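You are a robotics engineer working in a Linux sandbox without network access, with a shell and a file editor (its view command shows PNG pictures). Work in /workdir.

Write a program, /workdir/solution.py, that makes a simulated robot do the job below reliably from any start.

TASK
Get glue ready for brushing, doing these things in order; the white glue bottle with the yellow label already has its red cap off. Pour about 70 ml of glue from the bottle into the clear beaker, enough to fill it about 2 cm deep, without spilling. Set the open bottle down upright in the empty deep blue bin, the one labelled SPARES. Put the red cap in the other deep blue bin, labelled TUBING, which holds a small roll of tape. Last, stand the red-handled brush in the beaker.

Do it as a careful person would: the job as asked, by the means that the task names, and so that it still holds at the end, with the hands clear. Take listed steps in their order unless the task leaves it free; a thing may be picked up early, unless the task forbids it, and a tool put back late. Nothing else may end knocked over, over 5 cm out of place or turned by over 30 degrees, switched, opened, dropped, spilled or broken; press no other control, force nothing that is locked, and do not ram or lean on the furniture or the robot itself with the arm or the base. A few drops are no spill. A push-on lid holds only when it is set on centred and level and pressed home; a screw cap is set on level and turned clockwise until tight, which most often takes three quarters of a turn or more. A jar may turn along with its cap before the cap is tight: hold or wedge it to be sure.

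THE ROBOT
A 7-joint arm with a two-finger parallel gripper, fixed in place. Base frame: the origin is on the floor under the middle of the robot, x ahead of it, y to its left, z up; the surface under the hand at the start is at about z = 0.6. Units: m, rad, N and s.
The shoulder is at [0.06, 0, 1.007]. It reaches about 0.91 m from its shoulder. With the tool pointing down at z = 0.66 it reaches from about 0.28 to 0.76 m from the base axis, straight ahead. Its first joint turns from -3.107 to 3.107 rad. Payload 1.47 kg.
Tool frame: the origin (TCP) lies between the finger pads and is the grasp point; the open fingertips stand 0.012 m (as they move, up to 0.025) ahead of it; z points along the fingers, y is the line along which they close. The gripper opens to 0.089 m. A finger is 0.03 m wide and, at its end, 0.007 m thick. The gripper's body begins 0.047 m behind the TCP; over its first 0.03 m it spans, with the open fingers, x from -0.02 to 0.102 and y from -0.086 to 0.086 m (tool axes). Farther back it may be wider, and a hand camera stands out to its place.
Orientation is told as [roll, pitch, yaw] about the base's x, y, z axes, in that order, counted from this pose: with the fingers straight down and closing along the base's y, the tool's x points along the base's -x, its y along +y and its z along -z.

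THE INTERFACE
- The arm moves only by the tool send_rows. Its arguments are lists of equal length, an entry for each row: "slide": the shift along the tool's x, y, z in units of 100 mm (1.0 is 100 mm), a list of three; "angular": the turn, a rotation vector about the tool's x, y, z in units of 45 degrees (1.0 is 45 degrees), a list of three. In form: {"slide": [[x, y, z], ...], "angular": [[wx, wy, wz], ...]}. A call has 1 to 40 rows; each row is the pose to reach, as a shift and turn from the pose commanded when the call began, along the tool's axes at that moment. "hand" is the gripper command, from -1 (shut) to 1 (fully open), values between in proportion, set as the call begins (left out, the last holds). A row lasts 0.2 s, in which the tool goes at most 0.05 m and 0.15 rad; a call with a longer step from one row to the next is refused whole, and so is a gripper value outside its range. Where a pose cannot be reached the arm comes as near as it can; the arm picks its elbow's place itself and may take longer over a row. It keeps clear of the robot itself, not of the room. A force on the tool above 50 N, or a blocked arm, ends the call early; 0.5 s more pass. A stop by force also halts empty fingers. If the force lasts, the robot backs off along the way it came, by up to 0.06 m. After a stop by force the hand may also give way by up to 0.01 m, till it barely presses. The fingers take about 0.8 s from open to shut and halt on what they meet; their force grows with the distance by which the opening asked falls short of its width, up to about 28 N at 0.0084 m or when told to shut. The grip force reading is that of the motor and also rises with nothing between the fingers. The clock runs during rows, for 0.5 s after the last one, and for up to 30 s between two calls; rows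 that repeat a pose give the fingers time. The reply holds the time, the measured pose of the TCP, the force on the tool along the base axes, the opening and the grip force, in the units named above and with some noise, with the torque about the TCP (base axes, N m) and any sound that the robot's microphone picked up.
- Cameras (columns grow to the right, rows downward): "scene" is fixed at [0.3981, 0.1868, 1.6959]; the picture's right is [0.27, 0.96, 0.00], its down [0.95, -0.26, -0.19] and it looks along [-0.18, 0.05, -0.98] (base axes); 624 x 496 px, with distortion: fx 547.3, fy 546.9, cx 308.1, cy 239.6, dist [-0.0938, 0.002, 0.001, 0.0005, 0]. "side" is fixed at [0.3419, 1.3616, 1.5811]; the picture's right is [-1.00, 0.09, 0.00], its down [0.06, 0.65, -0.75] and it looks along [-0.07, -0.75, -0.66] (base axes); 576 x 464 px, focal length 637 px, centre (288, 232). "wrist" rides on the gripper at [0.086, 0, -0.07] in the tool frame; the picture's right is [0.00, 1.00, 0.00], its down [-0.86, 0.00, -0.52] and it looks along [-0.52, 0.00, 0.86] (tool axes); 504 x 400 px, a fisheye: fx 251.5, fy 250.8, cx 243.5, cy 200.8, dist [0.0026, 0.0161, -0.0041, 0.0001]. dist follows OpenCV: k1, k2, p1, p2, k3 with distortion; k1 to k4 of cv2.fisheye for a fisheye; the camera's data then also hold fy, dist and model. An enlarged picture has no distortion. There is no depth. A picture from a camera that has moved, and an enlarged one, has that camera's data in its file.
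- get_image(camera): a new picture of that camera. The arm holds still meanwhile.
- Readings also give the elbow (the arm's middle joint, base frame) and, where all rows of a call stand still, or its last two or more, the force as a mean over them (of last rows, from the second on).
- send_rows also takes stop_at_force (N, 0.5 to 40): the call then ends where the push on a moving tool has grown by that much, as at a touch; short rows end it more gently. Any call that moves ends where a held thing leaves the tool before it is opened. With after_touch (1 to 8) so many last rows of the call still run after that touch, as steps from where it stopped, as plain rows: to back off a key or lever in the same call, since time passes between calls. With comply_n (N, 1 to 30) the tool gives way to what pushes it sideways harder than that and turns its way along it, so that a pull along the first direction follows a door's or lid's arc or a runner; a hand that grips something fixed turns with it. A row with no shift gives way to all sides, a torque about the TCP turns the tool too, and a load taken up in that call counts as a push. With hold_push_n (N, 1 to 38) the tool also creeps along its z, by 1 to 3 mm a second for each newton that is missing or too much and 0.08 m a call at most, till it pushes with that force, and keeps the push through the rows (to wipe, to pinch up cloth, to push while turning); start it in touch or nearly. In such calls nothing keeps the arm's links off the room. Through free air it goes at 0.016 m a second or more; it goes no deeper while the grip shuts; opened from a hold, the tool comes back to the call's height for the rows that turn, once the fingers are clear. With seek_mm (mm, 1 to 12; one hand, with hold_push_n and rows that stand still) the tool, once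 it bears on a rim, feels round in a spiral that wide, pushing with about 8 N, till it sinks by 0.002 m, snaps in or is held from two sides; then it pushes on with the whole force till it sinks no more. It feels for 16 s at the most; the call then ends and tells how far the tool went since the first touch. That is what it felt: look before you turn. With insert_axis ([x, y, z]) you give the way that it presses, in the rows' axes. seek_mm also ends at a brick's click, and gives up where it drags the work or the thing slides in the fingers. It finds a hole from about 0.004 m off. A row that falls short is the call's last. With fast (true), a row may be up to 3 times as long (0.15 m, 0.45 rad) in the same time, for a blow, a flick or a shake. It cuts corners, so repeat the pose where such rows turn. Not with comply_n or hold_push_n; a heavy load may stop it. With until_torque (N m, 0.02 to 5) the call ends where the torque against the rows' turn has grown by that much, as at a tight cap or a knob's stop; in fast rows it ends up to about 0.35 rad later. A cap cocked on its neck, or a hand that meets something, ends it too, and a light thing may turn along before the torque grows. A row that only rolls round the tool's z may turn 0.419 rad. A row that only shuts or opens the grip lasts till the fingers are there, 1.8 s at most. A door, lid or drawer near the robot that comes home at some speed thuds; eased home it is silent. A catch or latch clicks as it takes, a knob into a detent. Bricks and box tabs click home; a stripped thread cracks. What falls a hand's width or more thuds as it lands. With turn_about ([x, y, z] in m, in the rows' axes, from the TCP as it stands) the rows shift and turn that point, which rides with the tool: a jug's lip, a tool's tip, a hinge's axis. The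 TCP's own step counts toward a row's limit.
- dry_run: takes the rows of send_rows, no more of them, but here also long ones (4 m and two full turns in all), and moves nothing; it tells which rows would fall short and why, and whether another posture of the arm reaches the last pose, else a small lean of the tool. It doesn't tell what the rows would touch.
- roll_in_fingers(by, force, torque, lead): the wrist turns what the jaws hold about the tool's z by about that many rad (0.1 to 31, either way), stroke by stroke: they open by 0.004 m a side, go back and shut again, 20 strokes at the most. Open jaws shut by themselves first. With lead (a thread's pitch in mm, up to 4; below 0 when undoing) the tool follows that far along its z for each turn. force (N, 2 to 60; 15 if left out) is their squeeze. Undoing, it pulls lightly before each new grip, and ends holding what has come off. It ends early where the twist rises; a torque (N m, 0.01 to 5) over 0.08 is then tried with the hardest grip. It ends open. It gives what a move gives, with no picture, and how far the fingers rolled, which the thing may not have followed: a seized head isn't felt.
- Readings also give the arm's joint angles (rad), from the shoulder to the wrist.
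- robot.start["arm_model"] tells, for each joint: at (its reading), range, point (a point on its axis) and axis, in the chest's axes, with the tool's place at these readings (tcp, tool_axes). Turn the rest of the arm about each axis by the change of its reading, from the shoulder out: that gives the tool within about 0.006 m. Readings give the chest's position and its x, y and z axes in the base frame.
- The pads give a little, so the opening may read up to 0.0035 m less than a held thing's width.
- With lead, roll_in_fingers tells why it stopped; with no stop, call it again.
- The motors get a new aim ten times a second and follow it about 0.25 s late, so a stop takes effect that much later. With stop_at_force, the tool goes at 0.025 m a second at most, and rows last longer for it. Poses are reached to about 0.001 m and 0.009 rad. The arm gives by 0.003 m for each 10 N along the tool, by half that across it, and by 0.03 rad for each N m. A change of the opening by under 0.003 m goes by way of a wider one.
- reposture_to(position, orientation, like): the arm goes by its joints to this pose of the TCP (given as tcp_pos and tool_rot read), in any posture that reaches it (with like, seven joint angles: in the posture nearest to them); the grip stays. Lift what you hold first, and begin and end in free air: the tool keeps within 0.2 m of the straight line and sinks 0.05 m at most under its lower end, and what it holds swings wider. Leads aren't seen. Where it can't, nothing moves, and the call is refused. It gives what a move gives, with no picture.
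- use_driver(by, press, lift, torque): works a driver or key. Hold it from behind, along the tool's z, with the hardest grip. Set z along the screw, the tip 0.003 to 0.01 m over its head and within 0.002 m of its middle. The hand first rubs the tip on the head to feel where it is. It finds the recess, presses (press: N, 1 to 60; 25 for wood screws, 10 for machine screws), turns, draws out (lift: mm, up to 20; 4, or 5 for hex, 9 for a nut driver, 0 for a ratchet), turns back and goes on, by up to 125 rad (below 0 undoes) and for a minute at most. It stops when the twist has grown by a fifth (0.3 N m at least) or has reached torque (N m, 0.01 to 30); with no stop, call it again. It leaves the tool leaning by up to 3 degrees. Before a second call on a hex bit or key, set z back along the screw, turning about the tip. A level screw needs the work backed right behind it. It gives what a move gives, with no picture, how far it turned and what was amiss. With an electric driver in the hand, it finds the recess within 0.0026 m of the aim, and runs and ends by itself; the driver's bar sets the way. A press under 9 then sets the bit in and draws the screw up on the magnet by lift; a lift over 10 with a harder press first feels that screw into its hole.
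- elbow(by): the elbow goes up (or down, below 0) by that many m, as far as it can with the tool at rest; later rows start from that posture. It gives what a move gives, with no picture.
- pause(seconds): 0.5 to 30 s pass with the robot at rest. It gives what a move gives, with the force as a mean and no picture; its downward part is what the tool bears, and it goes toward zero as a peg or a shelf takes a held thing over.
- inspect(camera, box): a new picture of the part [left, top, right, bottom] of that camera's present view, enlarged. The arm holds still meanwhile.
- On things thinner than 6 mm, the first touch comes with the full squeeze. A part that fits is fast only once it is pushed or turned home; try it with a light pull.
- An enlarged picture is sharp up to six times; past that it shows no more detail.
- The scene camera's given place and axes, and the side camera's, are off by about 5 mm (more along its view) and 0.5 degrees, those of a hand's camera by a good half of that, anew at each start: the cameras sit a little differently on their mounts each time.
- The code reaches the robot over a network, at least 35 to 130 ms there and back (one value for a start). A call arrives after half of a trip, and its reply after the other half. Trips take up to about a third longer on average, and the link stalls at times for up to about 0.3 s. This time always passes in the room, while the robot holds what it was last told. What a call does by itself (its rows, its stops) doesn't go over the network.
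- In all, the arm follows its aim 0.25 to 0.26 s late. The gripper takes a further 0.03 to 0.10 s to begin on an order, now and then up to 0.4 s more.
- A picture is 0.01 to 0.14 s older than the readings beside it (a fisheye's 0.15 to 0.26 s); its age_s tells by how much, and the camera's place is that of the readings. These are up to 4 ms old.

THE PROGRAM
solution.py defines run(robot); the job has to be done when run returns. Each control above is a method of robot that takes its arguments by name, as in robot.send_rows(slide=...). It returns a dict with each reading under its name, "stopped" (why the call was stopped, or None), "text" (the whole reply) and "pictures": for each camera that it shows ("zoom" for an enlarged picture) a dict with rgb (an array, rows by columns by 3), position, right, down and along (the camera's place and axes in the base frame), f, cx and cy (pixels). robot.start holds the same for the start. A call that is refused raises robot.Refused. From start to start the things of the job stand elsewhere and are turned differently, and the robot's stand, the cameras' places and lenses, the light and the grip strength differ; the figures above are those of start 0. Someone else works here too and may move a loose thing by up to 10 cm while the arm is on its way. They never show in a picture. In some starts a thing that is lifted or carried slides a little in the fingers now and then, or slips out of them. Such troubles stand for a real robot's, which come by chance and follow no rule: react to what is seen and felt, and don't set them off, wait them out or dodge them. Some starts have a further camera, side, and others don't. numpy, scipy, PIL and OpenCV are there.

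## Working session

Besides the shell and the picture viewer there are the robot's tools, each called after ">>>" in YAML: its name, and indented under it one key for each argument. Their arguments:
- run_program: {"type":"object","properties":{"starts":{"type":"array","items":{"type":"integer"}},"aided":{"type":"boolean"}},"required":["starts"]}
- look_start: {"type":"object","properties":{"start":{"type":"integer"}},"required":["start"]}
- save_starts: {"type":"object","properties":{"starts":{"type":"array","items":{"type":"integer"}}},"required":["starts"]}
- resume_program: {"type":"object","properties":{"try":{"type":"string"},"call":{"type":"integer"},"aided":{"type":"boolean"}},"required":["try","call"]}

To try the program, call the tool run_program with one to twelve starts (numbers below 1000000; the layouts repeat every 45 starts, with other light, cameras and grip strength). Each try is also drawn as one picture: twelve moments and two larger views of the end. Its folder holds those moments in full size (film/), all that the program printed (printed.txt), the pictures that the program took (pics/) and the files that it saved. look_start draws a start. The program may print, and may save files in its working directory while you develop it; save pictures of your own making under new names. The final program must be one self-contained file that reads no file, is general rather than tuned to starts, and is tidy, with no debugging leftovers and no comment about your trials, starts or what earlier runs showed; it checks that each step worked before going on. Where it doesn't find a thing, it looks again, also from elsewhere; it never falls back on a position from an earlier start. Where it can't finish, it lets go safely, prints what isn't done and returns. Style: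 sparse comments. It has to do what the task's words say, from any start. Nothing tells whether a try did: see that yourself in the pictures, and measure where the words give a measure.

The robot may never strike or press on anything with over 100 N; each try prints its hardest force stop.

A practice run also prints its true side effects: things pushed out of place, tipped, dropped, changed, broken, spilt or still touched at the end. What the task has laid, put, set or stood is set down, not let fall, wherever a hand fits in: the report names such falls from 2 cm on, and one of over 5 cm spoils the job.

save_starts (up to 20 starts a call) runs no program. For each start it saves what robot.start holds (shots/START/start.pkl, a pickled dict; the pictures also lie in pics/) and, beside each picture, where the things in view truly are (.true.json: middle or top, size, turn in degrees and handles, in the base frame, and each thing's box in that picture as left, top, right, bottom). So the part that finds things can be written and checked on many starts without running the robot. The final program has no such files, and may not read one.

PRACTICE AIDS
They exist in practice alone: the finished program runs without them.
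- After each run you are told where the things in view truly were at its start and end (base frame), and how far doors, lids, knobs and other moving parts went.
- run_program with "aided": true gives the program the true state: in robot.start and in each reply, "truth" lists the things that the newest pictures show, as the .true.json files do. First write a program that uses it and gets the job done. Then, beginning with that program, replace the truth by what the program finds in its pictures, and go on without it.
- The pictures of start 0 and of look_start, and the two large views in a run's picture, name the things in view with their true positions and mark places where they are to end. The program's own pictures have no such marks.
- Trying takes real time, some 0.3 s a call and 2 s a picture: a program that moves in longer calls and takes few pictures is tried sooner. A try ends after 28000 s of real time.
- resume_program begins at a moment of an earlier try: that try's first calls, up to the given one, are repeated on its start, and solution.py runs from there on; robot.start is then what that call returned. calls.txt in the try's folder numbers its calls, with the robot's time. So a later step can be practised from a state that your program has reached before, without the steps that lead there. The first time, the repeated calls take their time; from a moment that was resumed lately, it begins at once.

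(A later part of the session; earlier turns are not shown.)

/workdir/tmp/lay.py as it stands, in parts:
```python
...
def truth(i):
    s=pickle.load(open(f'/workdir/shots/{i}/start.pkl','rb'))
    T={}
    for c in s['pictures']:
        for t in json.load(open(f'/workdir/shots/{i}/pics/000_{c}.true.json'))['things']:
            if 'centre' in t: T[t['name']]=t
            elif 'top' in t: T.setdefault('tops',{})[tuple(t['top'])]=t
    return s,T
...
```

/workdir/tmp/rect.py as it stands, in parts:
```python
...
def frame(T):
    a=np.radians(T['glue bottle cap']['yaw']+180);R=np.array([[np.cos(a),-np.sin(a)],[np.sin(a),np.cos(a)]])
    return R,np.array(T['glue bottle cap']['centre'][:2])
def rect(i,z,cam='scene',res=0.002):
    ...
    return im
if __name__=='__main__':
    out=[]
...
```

View /workdir/tmp/r.png

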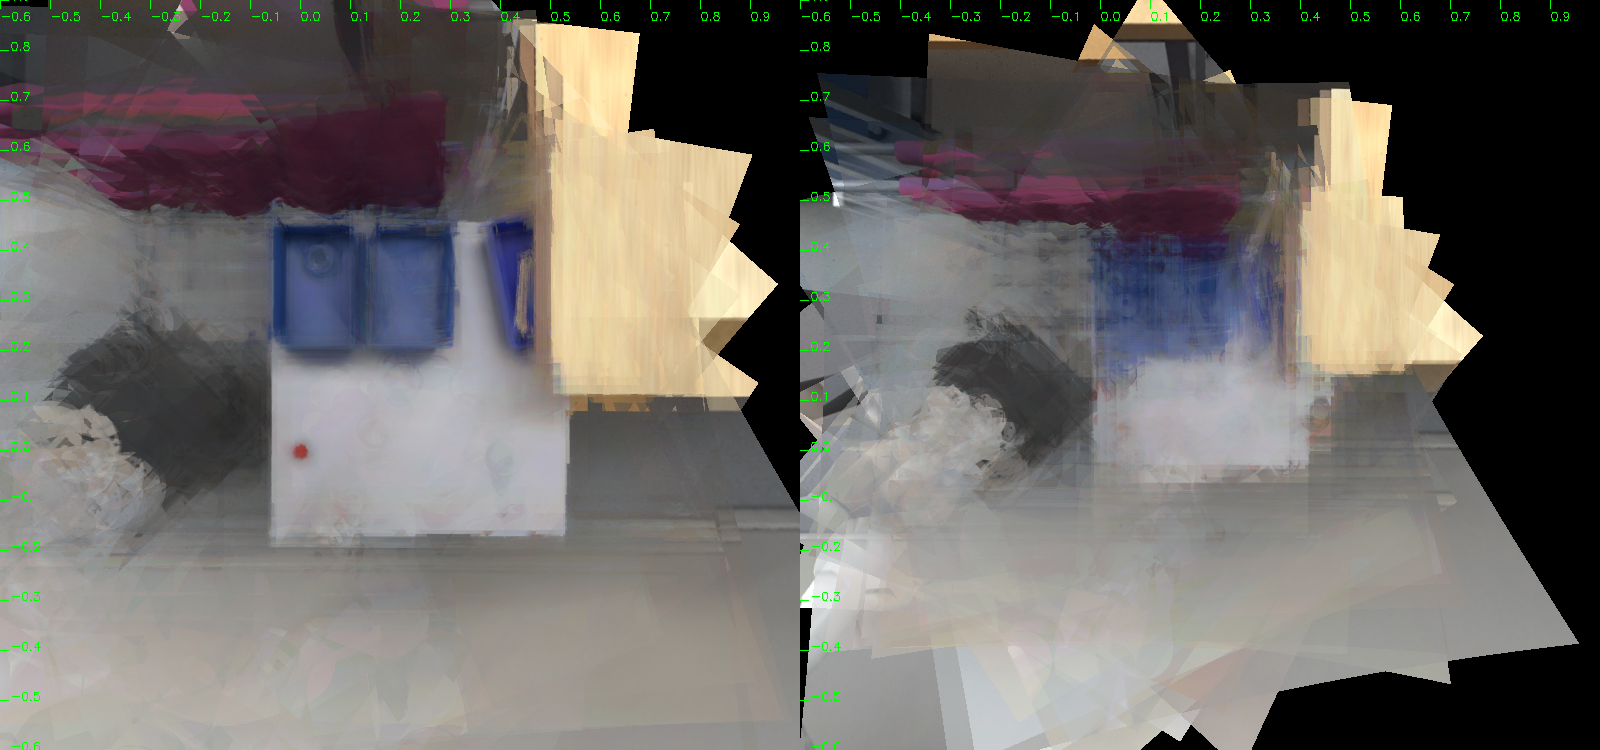

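```bash
cd /workdir; cat > tmp/rect2.py <<'E'
import sys;sys.path.insert(0,'tmp')
import rect as r
from lay import *;from cam import *
def frame(T):
    a=np.radians(T['glue bottle cap']['yaw']+180);R=np.array([[np.cos(a),-np.sin(a)],[np.sin(a),np.cos(a)]])
    q=R.T@np.array(T['glue bottle cap']['centre'][:2]);q[1]=0
    return R,R@q
r.frame=frame
ims=[]
for i in [0,1,2,3,4,7,12,13,18,22,35,43]:
    m=np.nan_to_num(r.rect(i,0.6,res=0.004)).astype(np.uint8)[:,:,::-1].copy()
    for k in range(0,400,25):
        cv2.line(m,(k,0),(k,400),(0,155,0));cv2.line(m,(0,k),(400,k),(0,155,0))
    cv2.putText(m,str(i),(5,25),0,0.8,(0,255,255),2)
    cv2.circle(m,(150,225),3,(0,0,255),-1)
    ims.append(m)
cv2.imwrite('tmp/r.png',np.vstack([np.hstack(ims[k:k+4]) for k in range(0,12,4)]))
E
python3 tmp/rect2.py
```

```text
(no output)
```

View /workdir/tmp/r.png

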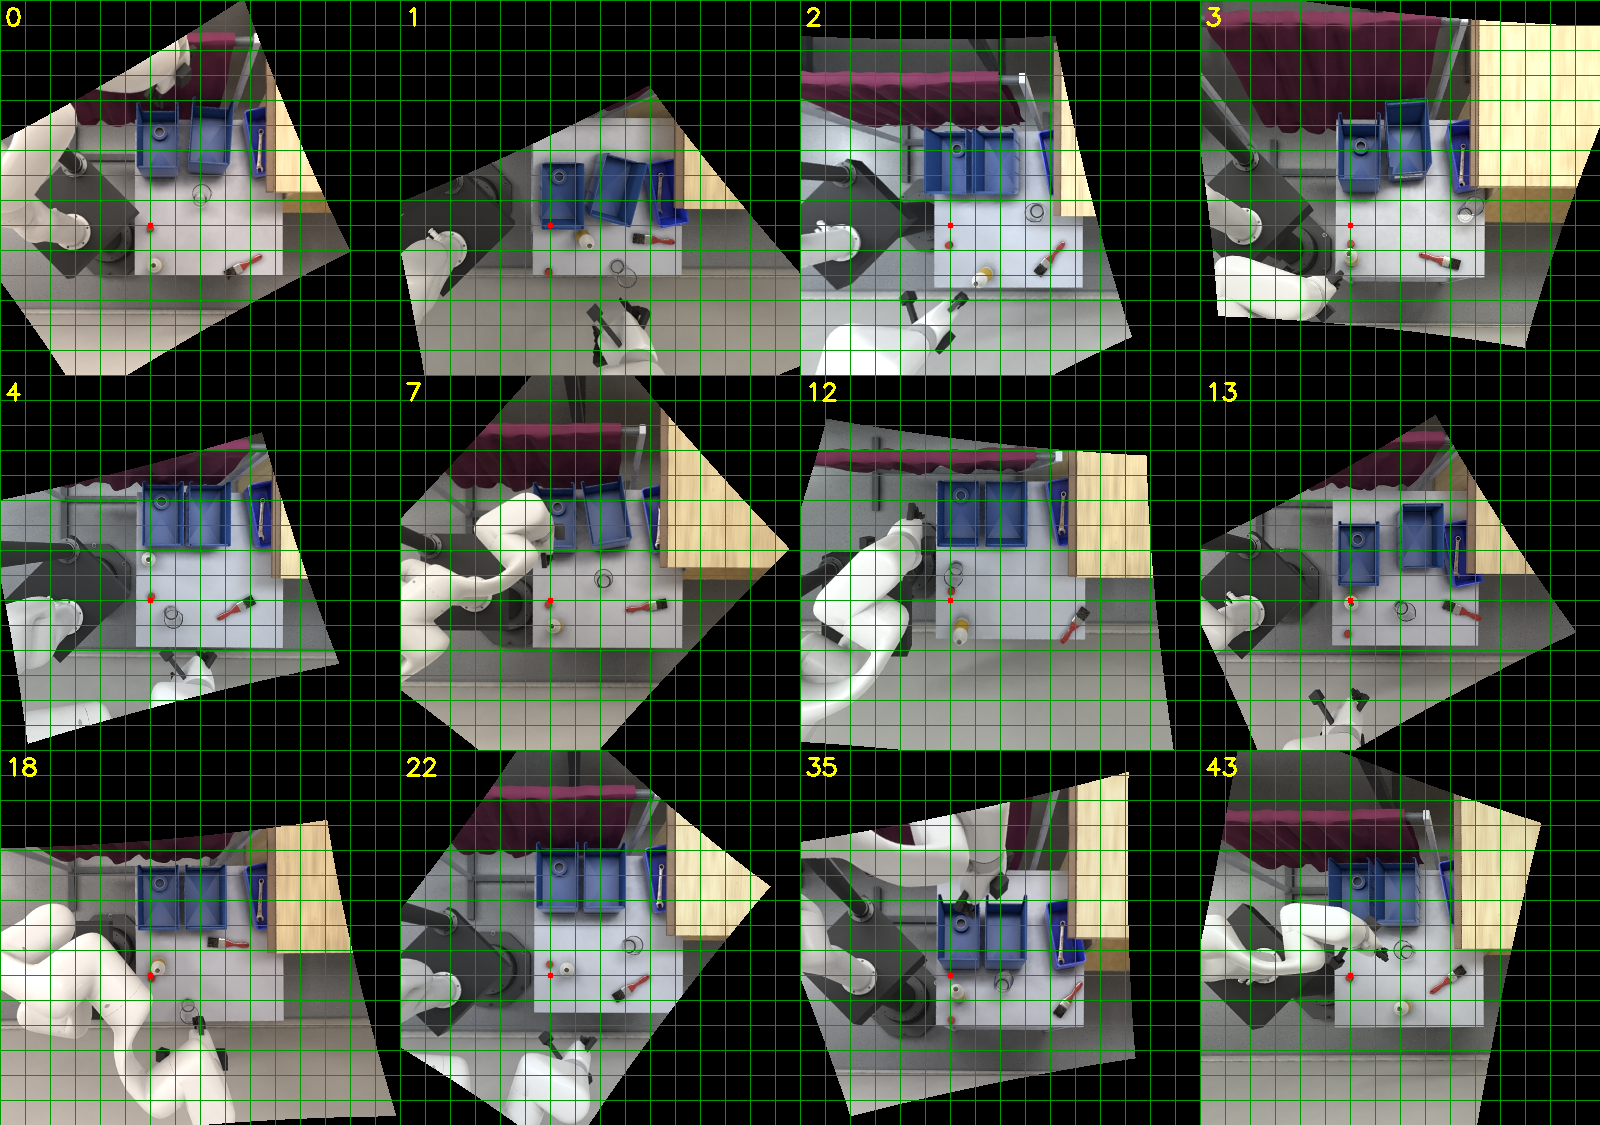

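```bash
cd /workdir; mkdir -p exp; cat > exp/base.py <<'E'
import numpy as np, pickle, time
from scipy.spatial.transform import Rotation as Rot
R0=np.diag([-1.,1,-1])
def rot(rpy): return Rot.from_euler('xyz',rpy).as_matrix()@R0
def rpy(R): return Rot.from_matrix(R@R0.T).as_euler('xyz')
def toolR(az,tilt,roll=0):
    return Rot.from_euler('z',az).as_matrix()@Rot.from_euler('y',-tilt).as_matrix()@R0@Rot.from_euler('z',roll).as_matrix()
def project(c,P):
    P=np.asarray(P,float); d=P-np.asarray(c['position'])
    x=d@np.asarray(c['right']);y=d@np.asarray(c['down']);z=d@np.asarray(c['along'])
    m=c.get('model');f=c['f'];fy=c.get('fy',f)
    if m=='fisheye':
        r=np.hypot(x,y)+1e-12;t=np.arctan2(r,z);k=c['dist'];t2=t*t
        s=t*(1+t2*(k[0]+t2*(k[1]+t2*(k[2]+t2*k[3]))))/r
        a,b=x*s,y*s
    else:
        a,b=x/z,y/z
        if 'dist' in c:
            k1,k2,p1,p2,k3=c['dist'];r2=a*a+b*b;s=1+r2*(k1+r2*(k2+r2*k3))
            a,b=a*s+2*p1*a*b+p2*(r2+2*a*a),b*s+p1*(r2+2*b*b)+2*p2*a*b
    return np.stack([f*a+c['cx'],fy*b+c['cy']],-1)
class X:
    def __init__(s,robot):
        s.r=robot;s.last=robot.start;s.p=np.array(s.last['tcp_pos']);s.R=rot(s.last['tool_rot']);s.log=[];s.cams=dict(robot.start['pictures'])
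        s.truth={t['name']:t for t in robot.start.get('truth',[])} if isinstance(robot.start.get('truth'),list) else robot.start.get('truth')
    def call(s,name,tag='',**k):
        o=getattr(s.r,name)(**k)
        if 'tcp_pos' in o: s.last=o
        s.log.append((name,tag,k,o));return o
    def path(s,poses,tag='',**k):
        for i in range(0,len(poses),40):
            ch=poses[i:i+40]
            sl=[(s.R.T@(p-s.p)/0.1).tolist() for p,R in ch];an=[(Rot.from_matrix(s.R.T@R).as_rotvec()/(np.pi/4)).tolist() for p,R in ch]
            o=s.call('send_rows',tag,slide=sl,angular=an,**k);s.p,s.R=ch[-1]
            if o['stopped']:
                print('STOP',tag,o['text']);s.p=np.array(o['tcp_pos']);s.R=rot(o['tool_rot']);break
        return o
    def line(s,p,R=None,v=0.04,w=0.12,hold=0):
        p=np.array(p,float);R=s.R if R is None else R
        rv=Rot.from_matrix(s.R.T@R).as_rotvec();n=int(max(1,np.ceil(np.linalg.norm(p-s.p)/v),np.ceil(np.linalg.norm(rv)/w)))
        return [(s.p+(p-s.p)*k/n,s.R@Rot.from_rotvec(rv*k/n).as_matrix()) for k in range(1,n+1)]+[(p,R)]*hold
    def go(s,p,R=None,v=0.04,w=0.12,tag='',hold=0,**k): return s.path(s.line(p,R,v,w,hold),tag,**k)
    def zoom(s,cam,P,half,tag=''):
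        c=s.cams[cam]
        if cam=='wrist':
            c=s.call('get_image',tag,camera='wrist')['pictures']['wrist']
        u,v=project(c,P);H,W=c['rgb'].shape[:2]
        box=[int(max(0,u-half)),int(max(0,v-half)),int(min(W,u+half)),int(min(H,v+half))]
        return s.call('inspect',tag,camera=cam,box=box)
    def save(s): pickle.dump(s.log,open('log.pkl','wb'))
E
cat exp/base.py > solution.py; cat >> solution.py <<'E'
def run(robot):
    x=X(robot)
    print(robot.start.get('truth'))
    try:
        for T in [0.5,2,5,10,30,30]:
            o=x.call('pause',seconds=T);print(T,o['force'],o['wrist_torque'],o['time'])
        print(o['text'])
        o=x.go([0.42,0.30,0.80],toolR(0,0));print(o['text'],list(o['pictures']))
        for az in [0,np.pi/2]:
            x.go(x.p,toolR(az,0))
            for hand in [1,-0.5]:
                o=x.go(x.p,hand=hand,hold=5);print(o['finger_gap'])
                x.zoom('side',x.p+[0,0,0.09],95,'hand')
        for R in [toolR(np.pi/4,np.pi/2,0),toolR(np.pi/4,np.pi/2,np.pi/2)]:
            o=x.go([0.5,0.4,0.85],R);print(o['text'])
            for hand in [1,0.2,-0.4,-1]:
                o=x.go(x.p,hand=hand,hold=5);print(o['finger_gap'])
                x.zoom('scene',x.p-0.1*R[:,2],125,'hand')
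            o=x.call('pause',seconds=5);print(o['force'],o['wrist_torque'])
        o=x.go([0.42,0.30,0.85],toolR(np.pi/4,0.5),hand=1);print(o['text'])
        o=robot.dry_run(slide=[[0,0,5]],angular=[[0,0,0]]);print(o)
        for n in ['glue bottle','lab beaker','glue brush','glue bottle cap']:
            P=np.array(x.truth[n]['centre'])
            t=time.time()
            o=x.zoom('side',P,50,n);print({k:(v.shape if k=='rgb' else v) for k,v in o['pictures']['zoom'].items()},o.keys())
            x.zoom('scene',P,50,n)
    finally: x.save()
E
```

```text
(no output)
```

>>> run_program:
  starts: [0]
  aided: true

```text
start 0: the program ran to its end; ended at 139 s after 47 calls; force stops 0; side effects: none; picture: runs/004_start0/film.png
truly, at the start (base frame, m): glue bottle middle [0.342, 0.117, 0.666], turned 20.0 degrees; lab beaker middle [0.279, 0.429, 0.647], turned -130.0 degrees; shelf bin top [0.146, 0.604, 0.604], turned -139.0 degrees; glue bottle cap middle [0.22, 0.204, 0.608], turned -135.0 degrees; shelf bin top [0.02, 0.457, 0.604], turned -135.0 degrees; glue brush middle [0.589, 0.363, 0.606], turned -106.0 degrees; tubing bin middle [0.02, 0.457, 0.662], turned -135.0 degrees; spares bin middle [0.146, 0.604, 0.662], turned -139.0 degrees; insulating tape middle [-0.023, 0.499, 0.613], turned -135.0 degrees; maroon dust sheet middle [-0.18, 0.529, 0.67]
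truly, at the end (base frame, m): glue bottle middle [0.342, 0.117, 0.666], turned 20.0 degrees; lab beaker middle [0.279, 0.429, 0.647], turned -130.0 degrees; shelf bin top [0.146, 0.604, 0.604], turned -139.0 degrees; glue bottle cap middle [0.22, 0.204, 0.608], turned -135.0 degrees; shelf bin top [0.02, 0.457, 0.604], turned -135.0 degrees; glue brush middle [0.589, 0.363, 0.606], turned -106.0 degrees
23, 1.2175]
joints allow a turn about the tool's z of: [6.109, -0.524]
chest position: [0.0, 0.0001, 1.007]
chest axes: [[1.0, 0.0, 0.0], [0.0, 1.0, 0.0], [0.0, 0.0, 1.0]]
{'stopped': None, 'text': 'every row is in reach', 'every row is in reach': '', 'truth': [{'name': 'glue bottle', 'centre': [0.342, 0.117, 0.666], 'size': [0.052, 0.052, 0.132], 'yaw': 20.0, 'tilt': 0, 'foot_top_z': [0.6, 0.732]}, {'name': 'lab beaker', 'centre': [0.279, 0.429, 0.647], 'size': [0.075, 0.071, 0.095], 'yaw': -130.0, 'tilt': 0, 'foot_top_z': [0.6, 0.695]}, {'name': 'shelf bin', 'top': [0.146, 0.604, 0.604], 'size': [0.136, 0.221], 'yaw': -139.0}, {'name': 'glue bottle cap', 'centre': [0.22, 0.204, 0.608], 'size': [0.029, 0.028, 0.016], 'yaw': -135.0, 'tilt': 0, 'foot_top_z': [0.6, 0.616]}, {'name': 'shelf bin', 'top': [0.02, 0.457, 0.604], 'size': [0.136, 0.221], 'yaw': -135.0}, {'name': 'glue brush', 'centre': [0.589, 0.363, 0.606], 'size': [0.165, 0.038, 0.012], 'yaw': -106.0, 'tilt': 0, 'foot_top_z': [0.6, 0.613], 'handles': [[0.602, 0.409, 0.606]]}], 'pictures': {}}
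{'position': array([0.3419, 1.3616, 1.5811]), 'right': array([-0.9955,  0.0945,  0.    ]), 'down': array([ 0.0621,  0.6536, -0.7543]), 'along': array([-0.0713, -0.7509, -0.6565]), 'f': 2957.6, 'cx': 515.4, 'cy': 473.3, 'age_s': 0.064, 'rgb': (464, 576, 3)} dict_keys(['stopped', 'text', '4.64 times; it has an f, cx and cy of its own', 'truth', 'pictures'])
{'position': array([0.3419, 1.3616, 1.5811]), 'right': array([-0.9955,  0.0945,  0.    ]), 'down': array([ 0.0621,  0.6536, -0.7543]), 'along': array([-0.0713, -0.7509, -0.6565]), 'f': 2957.6, 'cx': 348.3, 'cy': 27.8, 'age_s': 0.071, 'rgb': (464, 576, 3)} dict_keys(['stopped', 'text', '4.64 times; it has an f, cx and cy of its own', 'truth', 'pictures'])
{'position': array([0.3419, 1.3616, 1.5811]), 'right': array([-0.9955,  0.0945,  0.    ]), 'down': array([ 0.0621,  0.6536, -0.7543]), 'along': array([-0.0713, -0.7509, -0.6565]), 'f': 2957.6, 'cx': 1025.8, 'cy': 23.2, 'age_s': 0.058, 'rgb': (464, 576, 3)} dict_keys(['stopped', 'text', '4.64 times; it has an f, cx and cy of its own', 'truth', 'pictures'])
{'position': array([0.3419, 1.3616, 1.5811]), 'right': array([-0.9955,  0.0945,  0.    ]), 'down': array([ 0.0621,  0.6536, -0.7543]), 'along': array([-0.0713, -0.7509, -0.6565]), 'f': 2957.6, 'cx': 264.8, 'cy': 292.3, 'age_s': 0.112, 'rgb': (464, 576, 3)} dict_keys(['stopped', 'text', '4.64 times; it has an f, cx and cy of its own', 'truth', 'pictures'])
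```

```bash
cd /workdir; ls runs/004_start0 runs/004_start0/pics | head -80; tail -n +2 runs/004_start0/printed.txt | cut -c1-300 | head -90
```

```text
runs/004_start0:
calls.txt
film
film.png
log.pkl
pics
printed.txt
solution.py

runs/004_start0/pics:
000_scene.json
000_scene.png
000_side.json
000_side.png
000_wrist.json
000_wrist.png
015_zoom.json
015_zoom.png
017_zoom.json
017_zoom.png
021_zoom.json
021_zoom.png
024_zoom.json
024_zoom.png
028_zoom.json
028_zoom.png
030_zoom.json
030_zoom.png
032_zoom.json
032_zoom.png
035_zoom.json
035_zoom.png
040_zoom.json
040_zoom.png
042_zoom.json
042_zoom.png
045_zoom.json
045_zoom.png
047_zoom.json
047_zoom.png
052_zoom.json
052_zoom.png
053_zoom.json
053_zoom.png
054_zoom.json
054_zoom.png
055_zoom.json
055_zoom.png
056_zoom.json
056_zoom.png
057_zoom.json
057_zoom.png
058_zoom.json
058_zoom.png
059_zoom.json
059_zoom.png
0.5 [0.9, 1.0, 0.4] [-0.02, -0.01, -0.01] 1.1
2 [1.1, 0.8, -0.4] [-0.03, -0.01, 0.0] 3.6
5 [0.5, -0.3, 0.4] [-0.01, 0.03, 0.01] 9.2
10 [0.0, -0.6, -0.2] [0.03, -0.02, -0.01] 19.8
30 [-0.4, 0.4, 0.2] [-0.05, -0.02, 0.02] 50.3
30 [-0.9, -0.6, 0.7] [0.0, 0.03, -0.03] 80.8
time: 80.8
tcp_pos: [0.0542, 0.5017, 0.9663]
tool_rot: [0.0, 0.0, 0.0]
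force: [-0.9, -0.6, 0.7]
mean force: [0.02, -0.04, -0.05]
wrist_torque: [0.0, 0.03, -0.03]
finger_gap: 0.0886
gripper_force: 0.1
joint angles: [1.569, 0.108, 0.012, 1.915, -0.002, 1.119, -1.559]
elbow: [0.0608, 0.0829, 1.2943]
chest position: [0.0, 0.0, 1.007]
chest axes: [[1.0, 0.0, 0.0], [0.0, 1.0, 0.0], [0.0, 0.0, 1.0]]
time: 83.8
tcp_pos: [0.4185, 0.2985, 0.799]
tool_rot: [0.0, 0.004, 0.002]
force: [-0.1, 0.4, 1.1]
wrist_torque: [-0.06, -0.03, -0.01]
finger_gap: 0.0886
gripper_force: 0.0
joint angles: [1.04, 0.278, -0.347, 2.246, 0.161, 0.642, -2.566]
elbow: [0.1381, 0.1027, 1.2767]
joints allow a turn about the tool's z of: [6.283, -0.524]
chest position: [0.0, 0.0, 1.007]
chest axes: [[1.0, 0.0, 0.0], [0.0, 1.0, 0.0], [0.0, 0.0, 1.0]] []
0.0886
0.0221
0.0887
0.0222
time: 101.8
tcp_pos: [0.4938, 0.3749, 0.8423]
tool_rot: [-0.328, -1.267, 1.136]
force: [-0.4, 0.3, -0.7]
wrist_torque: [-0.01, 0.01, 0.02]
finger_gap: 0.0222
gripper_force: 0.1
joint angles: [-0.955, 2.049, 1.297, 2.351, -3.054, 0.763, -2.241]
elbow: [0.2481, -0.1775, 0.8613]
out of reach, approached as far as the arm can: row 13 (row 13: joint 2, 5 at its end (1 is at the shoulder); short by 0.007 m and 0.087 rad)
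joints allow a turn about the tool's z of: [5.236, -0.873]
chest position: [0.0, 0.0, 1.007]
chest axes: [[1.0, 0.0, 0.0], [0.0, 1.0, 0.0], [0.0, 0.0, 1.0]]
0.0888
0.0538
0.0269
0.0
[0.1, 0.6, 0.2] [0.03, -0.01, 0.01]
time: 119.8
tcp_pos: [0.4945, 0.3739, 0.8422]
tool_rot: [1.285, -0.096, -0.754]
force: [0.5, -0.4, -0.1]
wrist_torque: [0.01, -0.01, 0.02]
finger_gap: 0.0
gripper_force: 22.5
joint angles: [-0.963, 2.066, 1.293, 2.351, -3.058, 0.764, -0.682]
elbow: [0.247, -0.1747, 0.8563]
joints allow a turn about the tool's z of: [3.665, -2.443]
chest position: [0.0, 0.0, 1.007]
chest axes: [[1.0, 0.0, 0.0], [0.0, 1.0, 0.0], [0.0, 0.0, 1.0]]
0.0886
0.053
0.0268
0.0
[0.1, -0.8, -0.2] [0.0, -0.02, -0.02]
time: 138.2
tcp_pos: [0.4176, 0.2781, 0.8798]
tool_rot: [-0.092, -0.215, 0.841]
force: [0.3, -0.3, 0.7]
wrist_torque: [-0.04, -0.01, -0.01]
finger_gap: 0.0886
gripper_force: 0.0
joint angles: [-0.908, 0.785, 1.696, 2.365, -1.119, 0.981, -2.515]
elbow: [0.2267, -0.1223, 1.2175]
joints allow a turn about the tool's z of: [6.109, -0.524]
chest position: [0.0, 0.0001, 1.007]
chest axes: [[1.0, 0.0, 0.0], [0.0, 1.0, 0.0], [0.0, 0.0, 1.0]]
{'stopped': None, 'text': 'every row is in reach', 'every row is in reach': '', 'truth': [{'name': 'glue bottle', 'centre': [0.342, 0.117, 0.666], 'size': [0.052, 0.052, 0.132], 'yaw': 20.0, 'tilt': 0, 'foot_top_z': [0.6, 0.732]}, {'name': 'lab beaker', 'centre': [0.279, 0.429, 0.647], 'size': [0.07
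{'position': array([0.3419, 1.3616, 1.5811]), 'right': array([-0.9955,  0.0945,  0.    ]), 'down': array([ 0.0621,  0.6536, -0.7543]), 'along': array([-0.0713, -0.7509, -0.6565]), 'f': 2957.6, 'cx': 515.4, 'cy': 473.3, 'age_s': 0.064, 'rgb': (464, 576, 3)} dict_keys(['stopped', 'text', '4.64 times; 
{'position': array([0.3419, 1.3616, 1.5811]), 'right': array([-0.9955,  0.0945,  0.    ]), 'down': array([ 0.0621,  0.6536, -0.7543]), 'along': array([-0.0713, -0.7509, -0.6565]), 'f': 2957.6, 'cx': 348.3, 'cy': 27.8, 'age_s': 0.071, 'rgb': (464, 576, 3)} dict_keys(['stopped', 'text', '4.64 times; i
{'position': array([0.3419, 1.3616, 1.5811]), 'right': array([-0.9955,  0.0945,  0.    ]), 'down': array([ 0.0621,  0.6536, -0.7543]), 'along': array([-0.0713, -0.7509, -0.6565]), 'f': 2957.6, 'cx': 1025.8, 'cy': 23.2, 'age_s': 0.058, 'rgb': (464, 576, 3)} dict_keys(['stopped', 'text', '4.64 times; 
{'position': array([0.3419, 1.3616, 1.5811]), 'right': array([-0.9955,  0.0945,  0.    ]), 'down': array([ 0.0621,  0.6536, -0.7543]), 'along': array([-0.0713, -0.7509, -0.6565]), 'f': 2957.6, 'cx': 264.8, 'cy': 292.3, 'age_s': 0.112, 'rgb': (464, 576, 3)} dict_keys(['stopped', 'text', '4.64 times; 
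```

```bash
cd /workdir; cat > tmp/mp.py <<'E'
import sys,cv2,numpy as np,os
def mont(files,out='tmp/m.png',cols=4,w=470):
    ims=[]
    for f in files:
        im=cv2.imread(f) if isinstance(f,str) else f
        h=int(w*0.8);k=min(w/im.shape[1],h/im.shape[0]);im=cv2.resize(im,None,fx=k,fy=k,interpolation=cv2.INTER_AREA)
        c=np.zeros((h,w,3),np.uint8);c[:im.shape[0],:im.shape[1]]=im[:h,:w]
        if isinstance(f,str): cv2.putText(c,os.path.basename(f)[:-4],(3,14),0,0.45,(0,255,0),1)
        ims.append(c)
    while len(ims)%cols: ims.append(ims[0]*0)
    cv2.imwrite(out,np.vstack([np.hstack(ims[k:k+cols]) for k in range(0,len(ims),cols)]))
if __name__=='__main__':
    mont(sys.argv[3:],cols=int(sys.argv[1]),w=int(sys.argv[2]))
E
cd runs/004_start0/pics; cd /workdir; python3 tmp/mp.py 4 470 $(ls runs/004_start0/pics/*zoom.png | head -12); cp tmp/m.png tmp/m1.png;  python3 tmp/mp.py 4 470 $(ls runs/004_start0/pics/*zoom.png | tail -8)
python3 -c "
import pickle
L=pickle.load(open('runs/004_start0/log.pkl','rb'))
for n,t,k,o in L:
    if 'mean force' in o: print(n,k.get('seconds'),o['mean force'],o['tool_rot'])
print(L[6][3].keys())
"
```

```text
pause 0.5 [0.31, 0.23, 0.21] [0.0, 0.0, 0.0]
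pause 2 [0.19, -0.12, -0.11] [0.0, 0.0, 0.0]
pause 5 [-0.01, 0.1, -0.07] [0.0, 0.0, 0.0]
pause 10 [0.07, -0.01, 0.0] [0.0, 0.0, 0.0]
pause 30 [0.03, 0.03, -0.01] [0.0, 0.0, 0.0]
pause 30 [0.02, -0.04, -0.05] [0.0, 0.0, 0.0]
send_rows None [0.0, 0.01, -0.18] [0.0, 0.0, 0.0]
send_rows None [-0.11, 0.11, -0.19] [0.0, 0.0, 0.0]
send_rows None [0.04, 0.0, -0.11] [0.0, 0.0, 0.0]
send_rows None [-0.17, 0.0, -0.02] [0.004, 0.002, 1.473]
send_rows None [0.06, -0.07, -0.01] [0.004, 0.002, 1.473]
send_rows None [-0.29, 0.12, -0.08] [-0.327, -1.267, 1.133]
send_rows None [0.05, 0.16, 0.06] [-0.327, -1.267, 1.133]
send_rows None [0.13, -0.02, 0.21] [-0.327, -1.267, 1.133]
send_rows None [-0.16, -0.16, -0.09] [-0.327, -1.267, 1.133]
pause 5 [-0.05, -0.01, -0.02] [-0.327, -1.267, 1.133]
send_rows None [-0.18, -0.05, 0.21] [1.285, -0.094, -0.754]
send_rows None [-0.03, 0.01, -0.03] [1.285, -0.094, -0.754]
send_rows None [0.15, 0.1, 0.0] [1.285, -0.094, -0.754]
send_rows None [0.17, 0.17, 0.0] [1.285, -0.094, -0.754]
pause 5 [0.02, 0.03, -0.09] [1.285, -0.094, -0.754]
dict_keys(['stopped', 'text', 'time', 'tcp_pos', 'tool_rot', 'force', 'wrist_torque', 'finger_gap', 'gripper_force', 'joint angles', 'elbow', "joints allow a turn about the tool's z of", 'chest position', 'chest axes', 'truth', 'pictures'])
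```

View /workdir/tmp/m1.png

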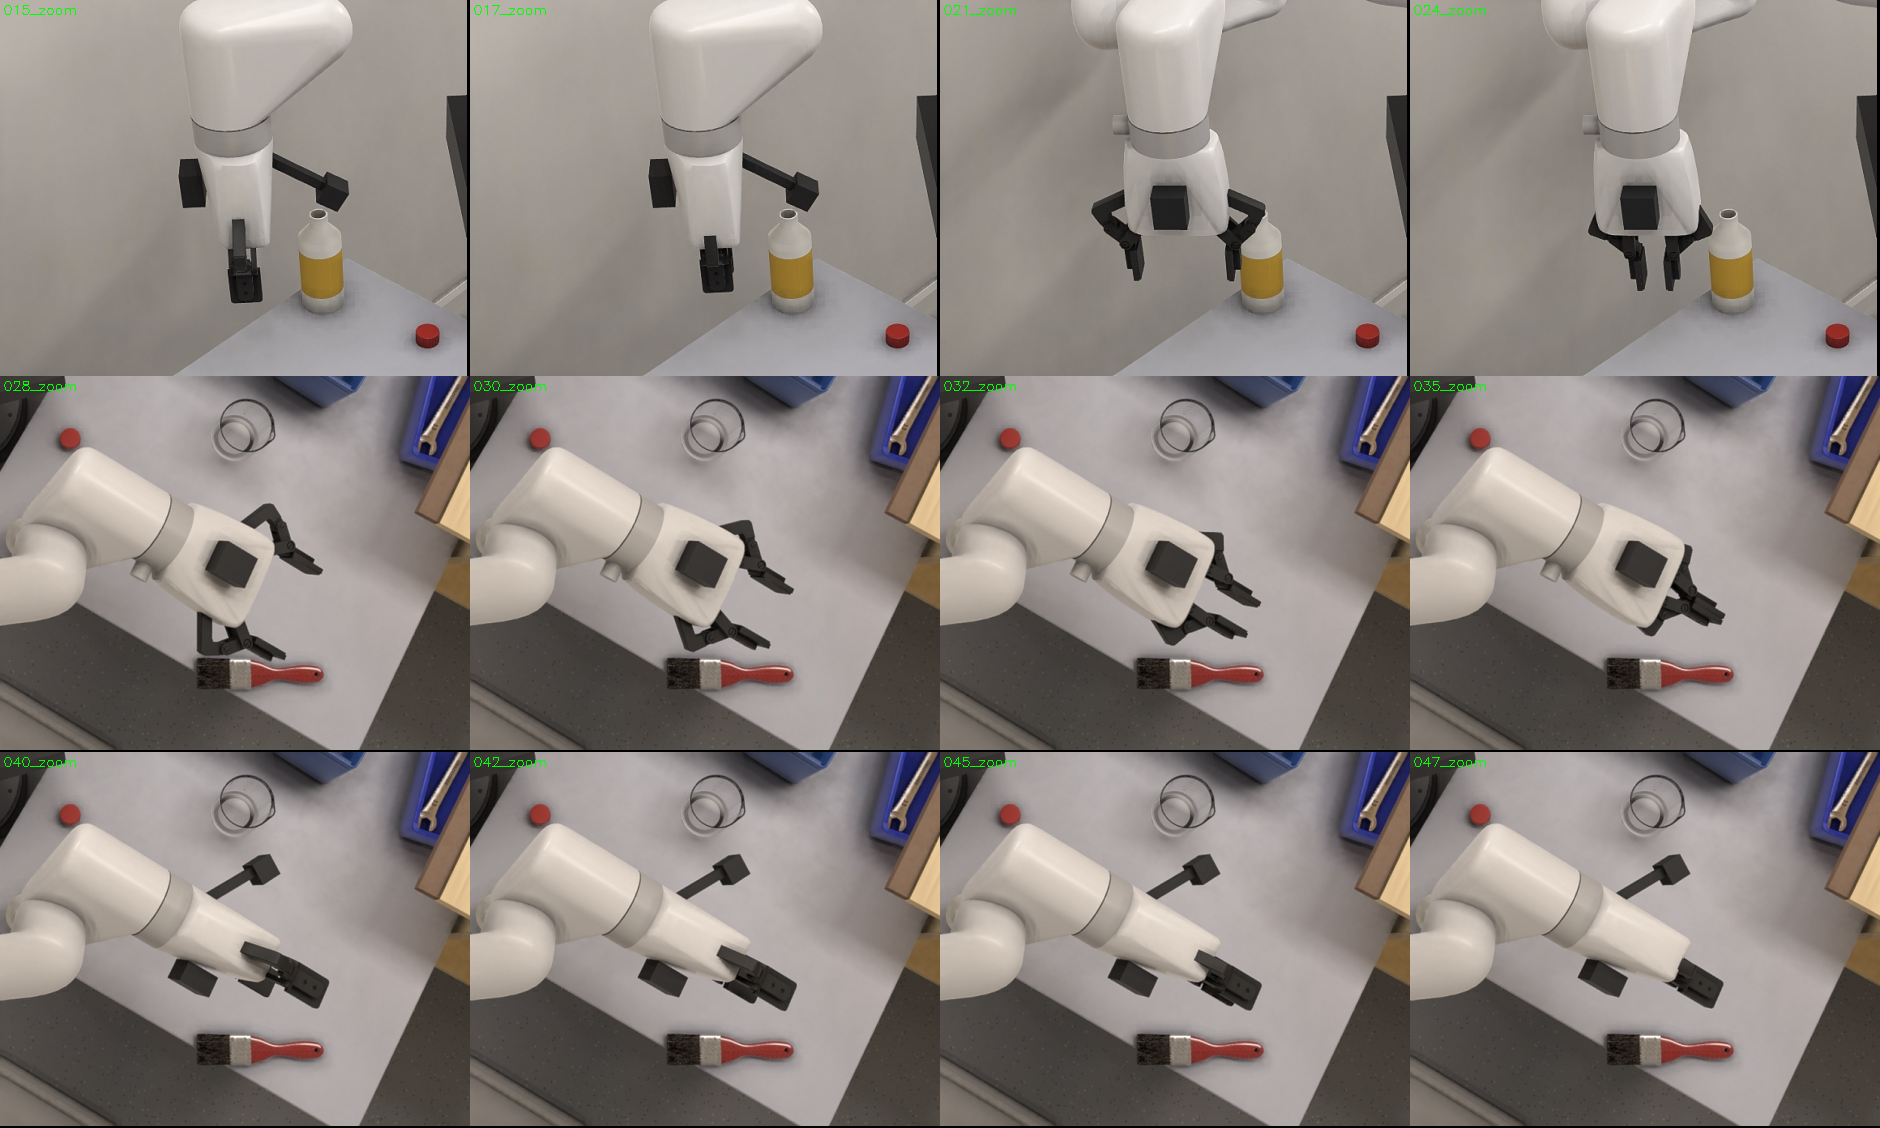

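View /workdir/tmp/m.png

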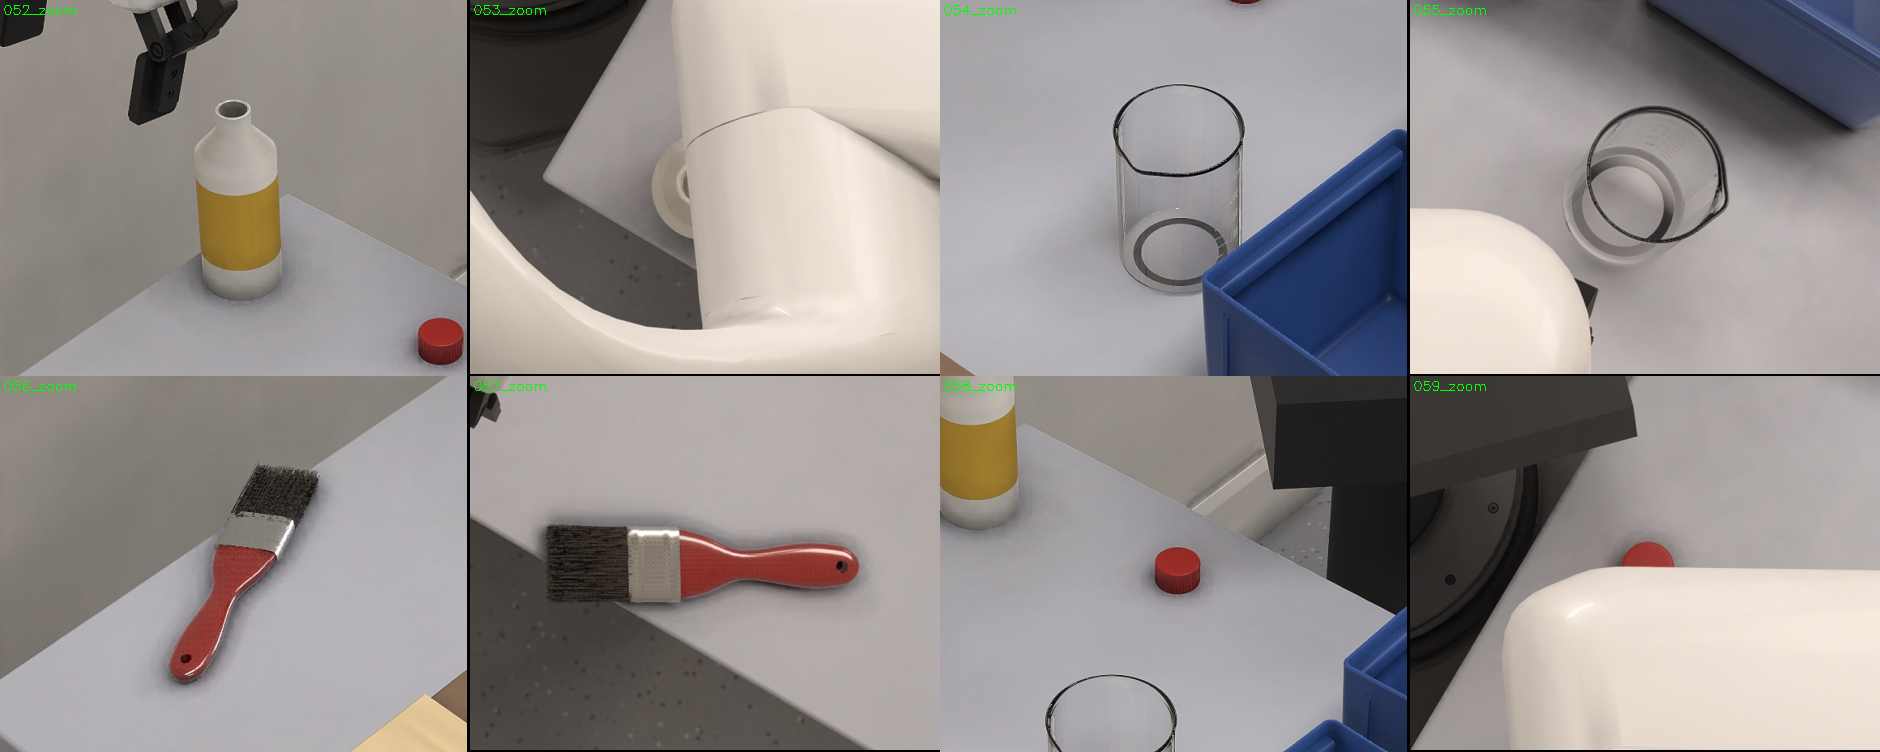

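```bash
cd /workdir; cat > tmp/meas.py <<'E'
import sys;sys.path.insert(0,'tmp');sys.path.insert(0,'exp')
import pickle,numpy as np,cv2
from base import rot
from cam import *
def plane(c,o,ex,ey,xr,yr,res,step=0.02):
    u,v=np.meshgrid(np.arange(*xr,res),np.arange(*yr,res))
    P=np.array(o)+u[...,None]*ex+v[...,None]*ey
    m=project(c,P).astype(np.float32)
    im=cv2.remap(c['rgb'],m[...,0],m[...,1],cv2.INTER_CUBIC)[:,:,::-1].copy()
    im=np.clip(255*(im/255.)**0.7,0,255).astype(np.uint8);ov=im.copy()
    for a in np.arange(np.ceil(xr[0]/step)*step,xr[1],step):
        k=int(round((a-xr[0])/res));cv2.line(ov,(k,0),(k,9999),(0,160,0));cv2.putText(im,'%d'%round(a*1000),(k-10,10),0,0.35,(0,0,255));cv2.putText(ov,'%d'%round(a*1000),(k-10,10),0,0.35,(0,0,255))
    for a in np.arange(np.ceil(yr[0]/step)*step,yr[1],step):
        k=int(round((a-yr[0])/res));cv2.line(ov,(0,k),(9999,k),(0,160,0));cv2.putText(im,'%d'%round(a*1000),(0,k+4),0,0.35,(0,0,255));cv2.putText(ov,'%d'%round(a*1000),(0,k+4),0,0.35,(0,0,255))
    return cv2.addWeighted(im,0.6,ov,0.4,0)
if __name__=='__main__':
    L=pickle.load(open('runs/004_start0/log.pkl','rb'));Z=[];last=None
    for n,t,k,o in L:
        if 'tcp_pos' in o: last=o
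        if n=='inspect': Z.append((o['pictures']['zoom'],np.array(last['tcp_pos']),rot(last['tool_rot'])))
    ims=[]
    for i,ax in [(4,1),(6,1),(8,0),(11,0)]:
        c,p,R=Z[i];ims.append(plane(c,p,R[:,ax],R[:,2],(-0.11,0.125),(-0.32,0.04),0.0005))
    cv2.imwrite('tmp/m1.png',np.hstack(ims))
    ims=[]
    for i,p in [(12,[0.342,0.117,0.6]),(14,[0.279,0.429,0.6])]:
        c=Z[i][0];d=np.array(p)-c['position'];d[2]=0;d/=np.linalg.norm(d)
        ims.append(plane(c,p,np.array([d[1],-d[0],0]),np.array([0,0,-1]),(-0.05,0.05),(-0.15,0.04),0.00025,0.01))
    a=np.radians(-106);ims.append(plane(Z[17][0],[0.589,0.363,0.606],np.array([-np.sin(a),np.cos(a),0]),np.array([np.cos(a),np.sin(a),0]),(-0.05,0.05),(-0.095,0.095),0.00025,0.01))
    cv2.imwrite('tmp/m.png',np.hstack([i[:760] for i in ims]))
E
python3 tmp/meas.py
```

```text
(no output)
```

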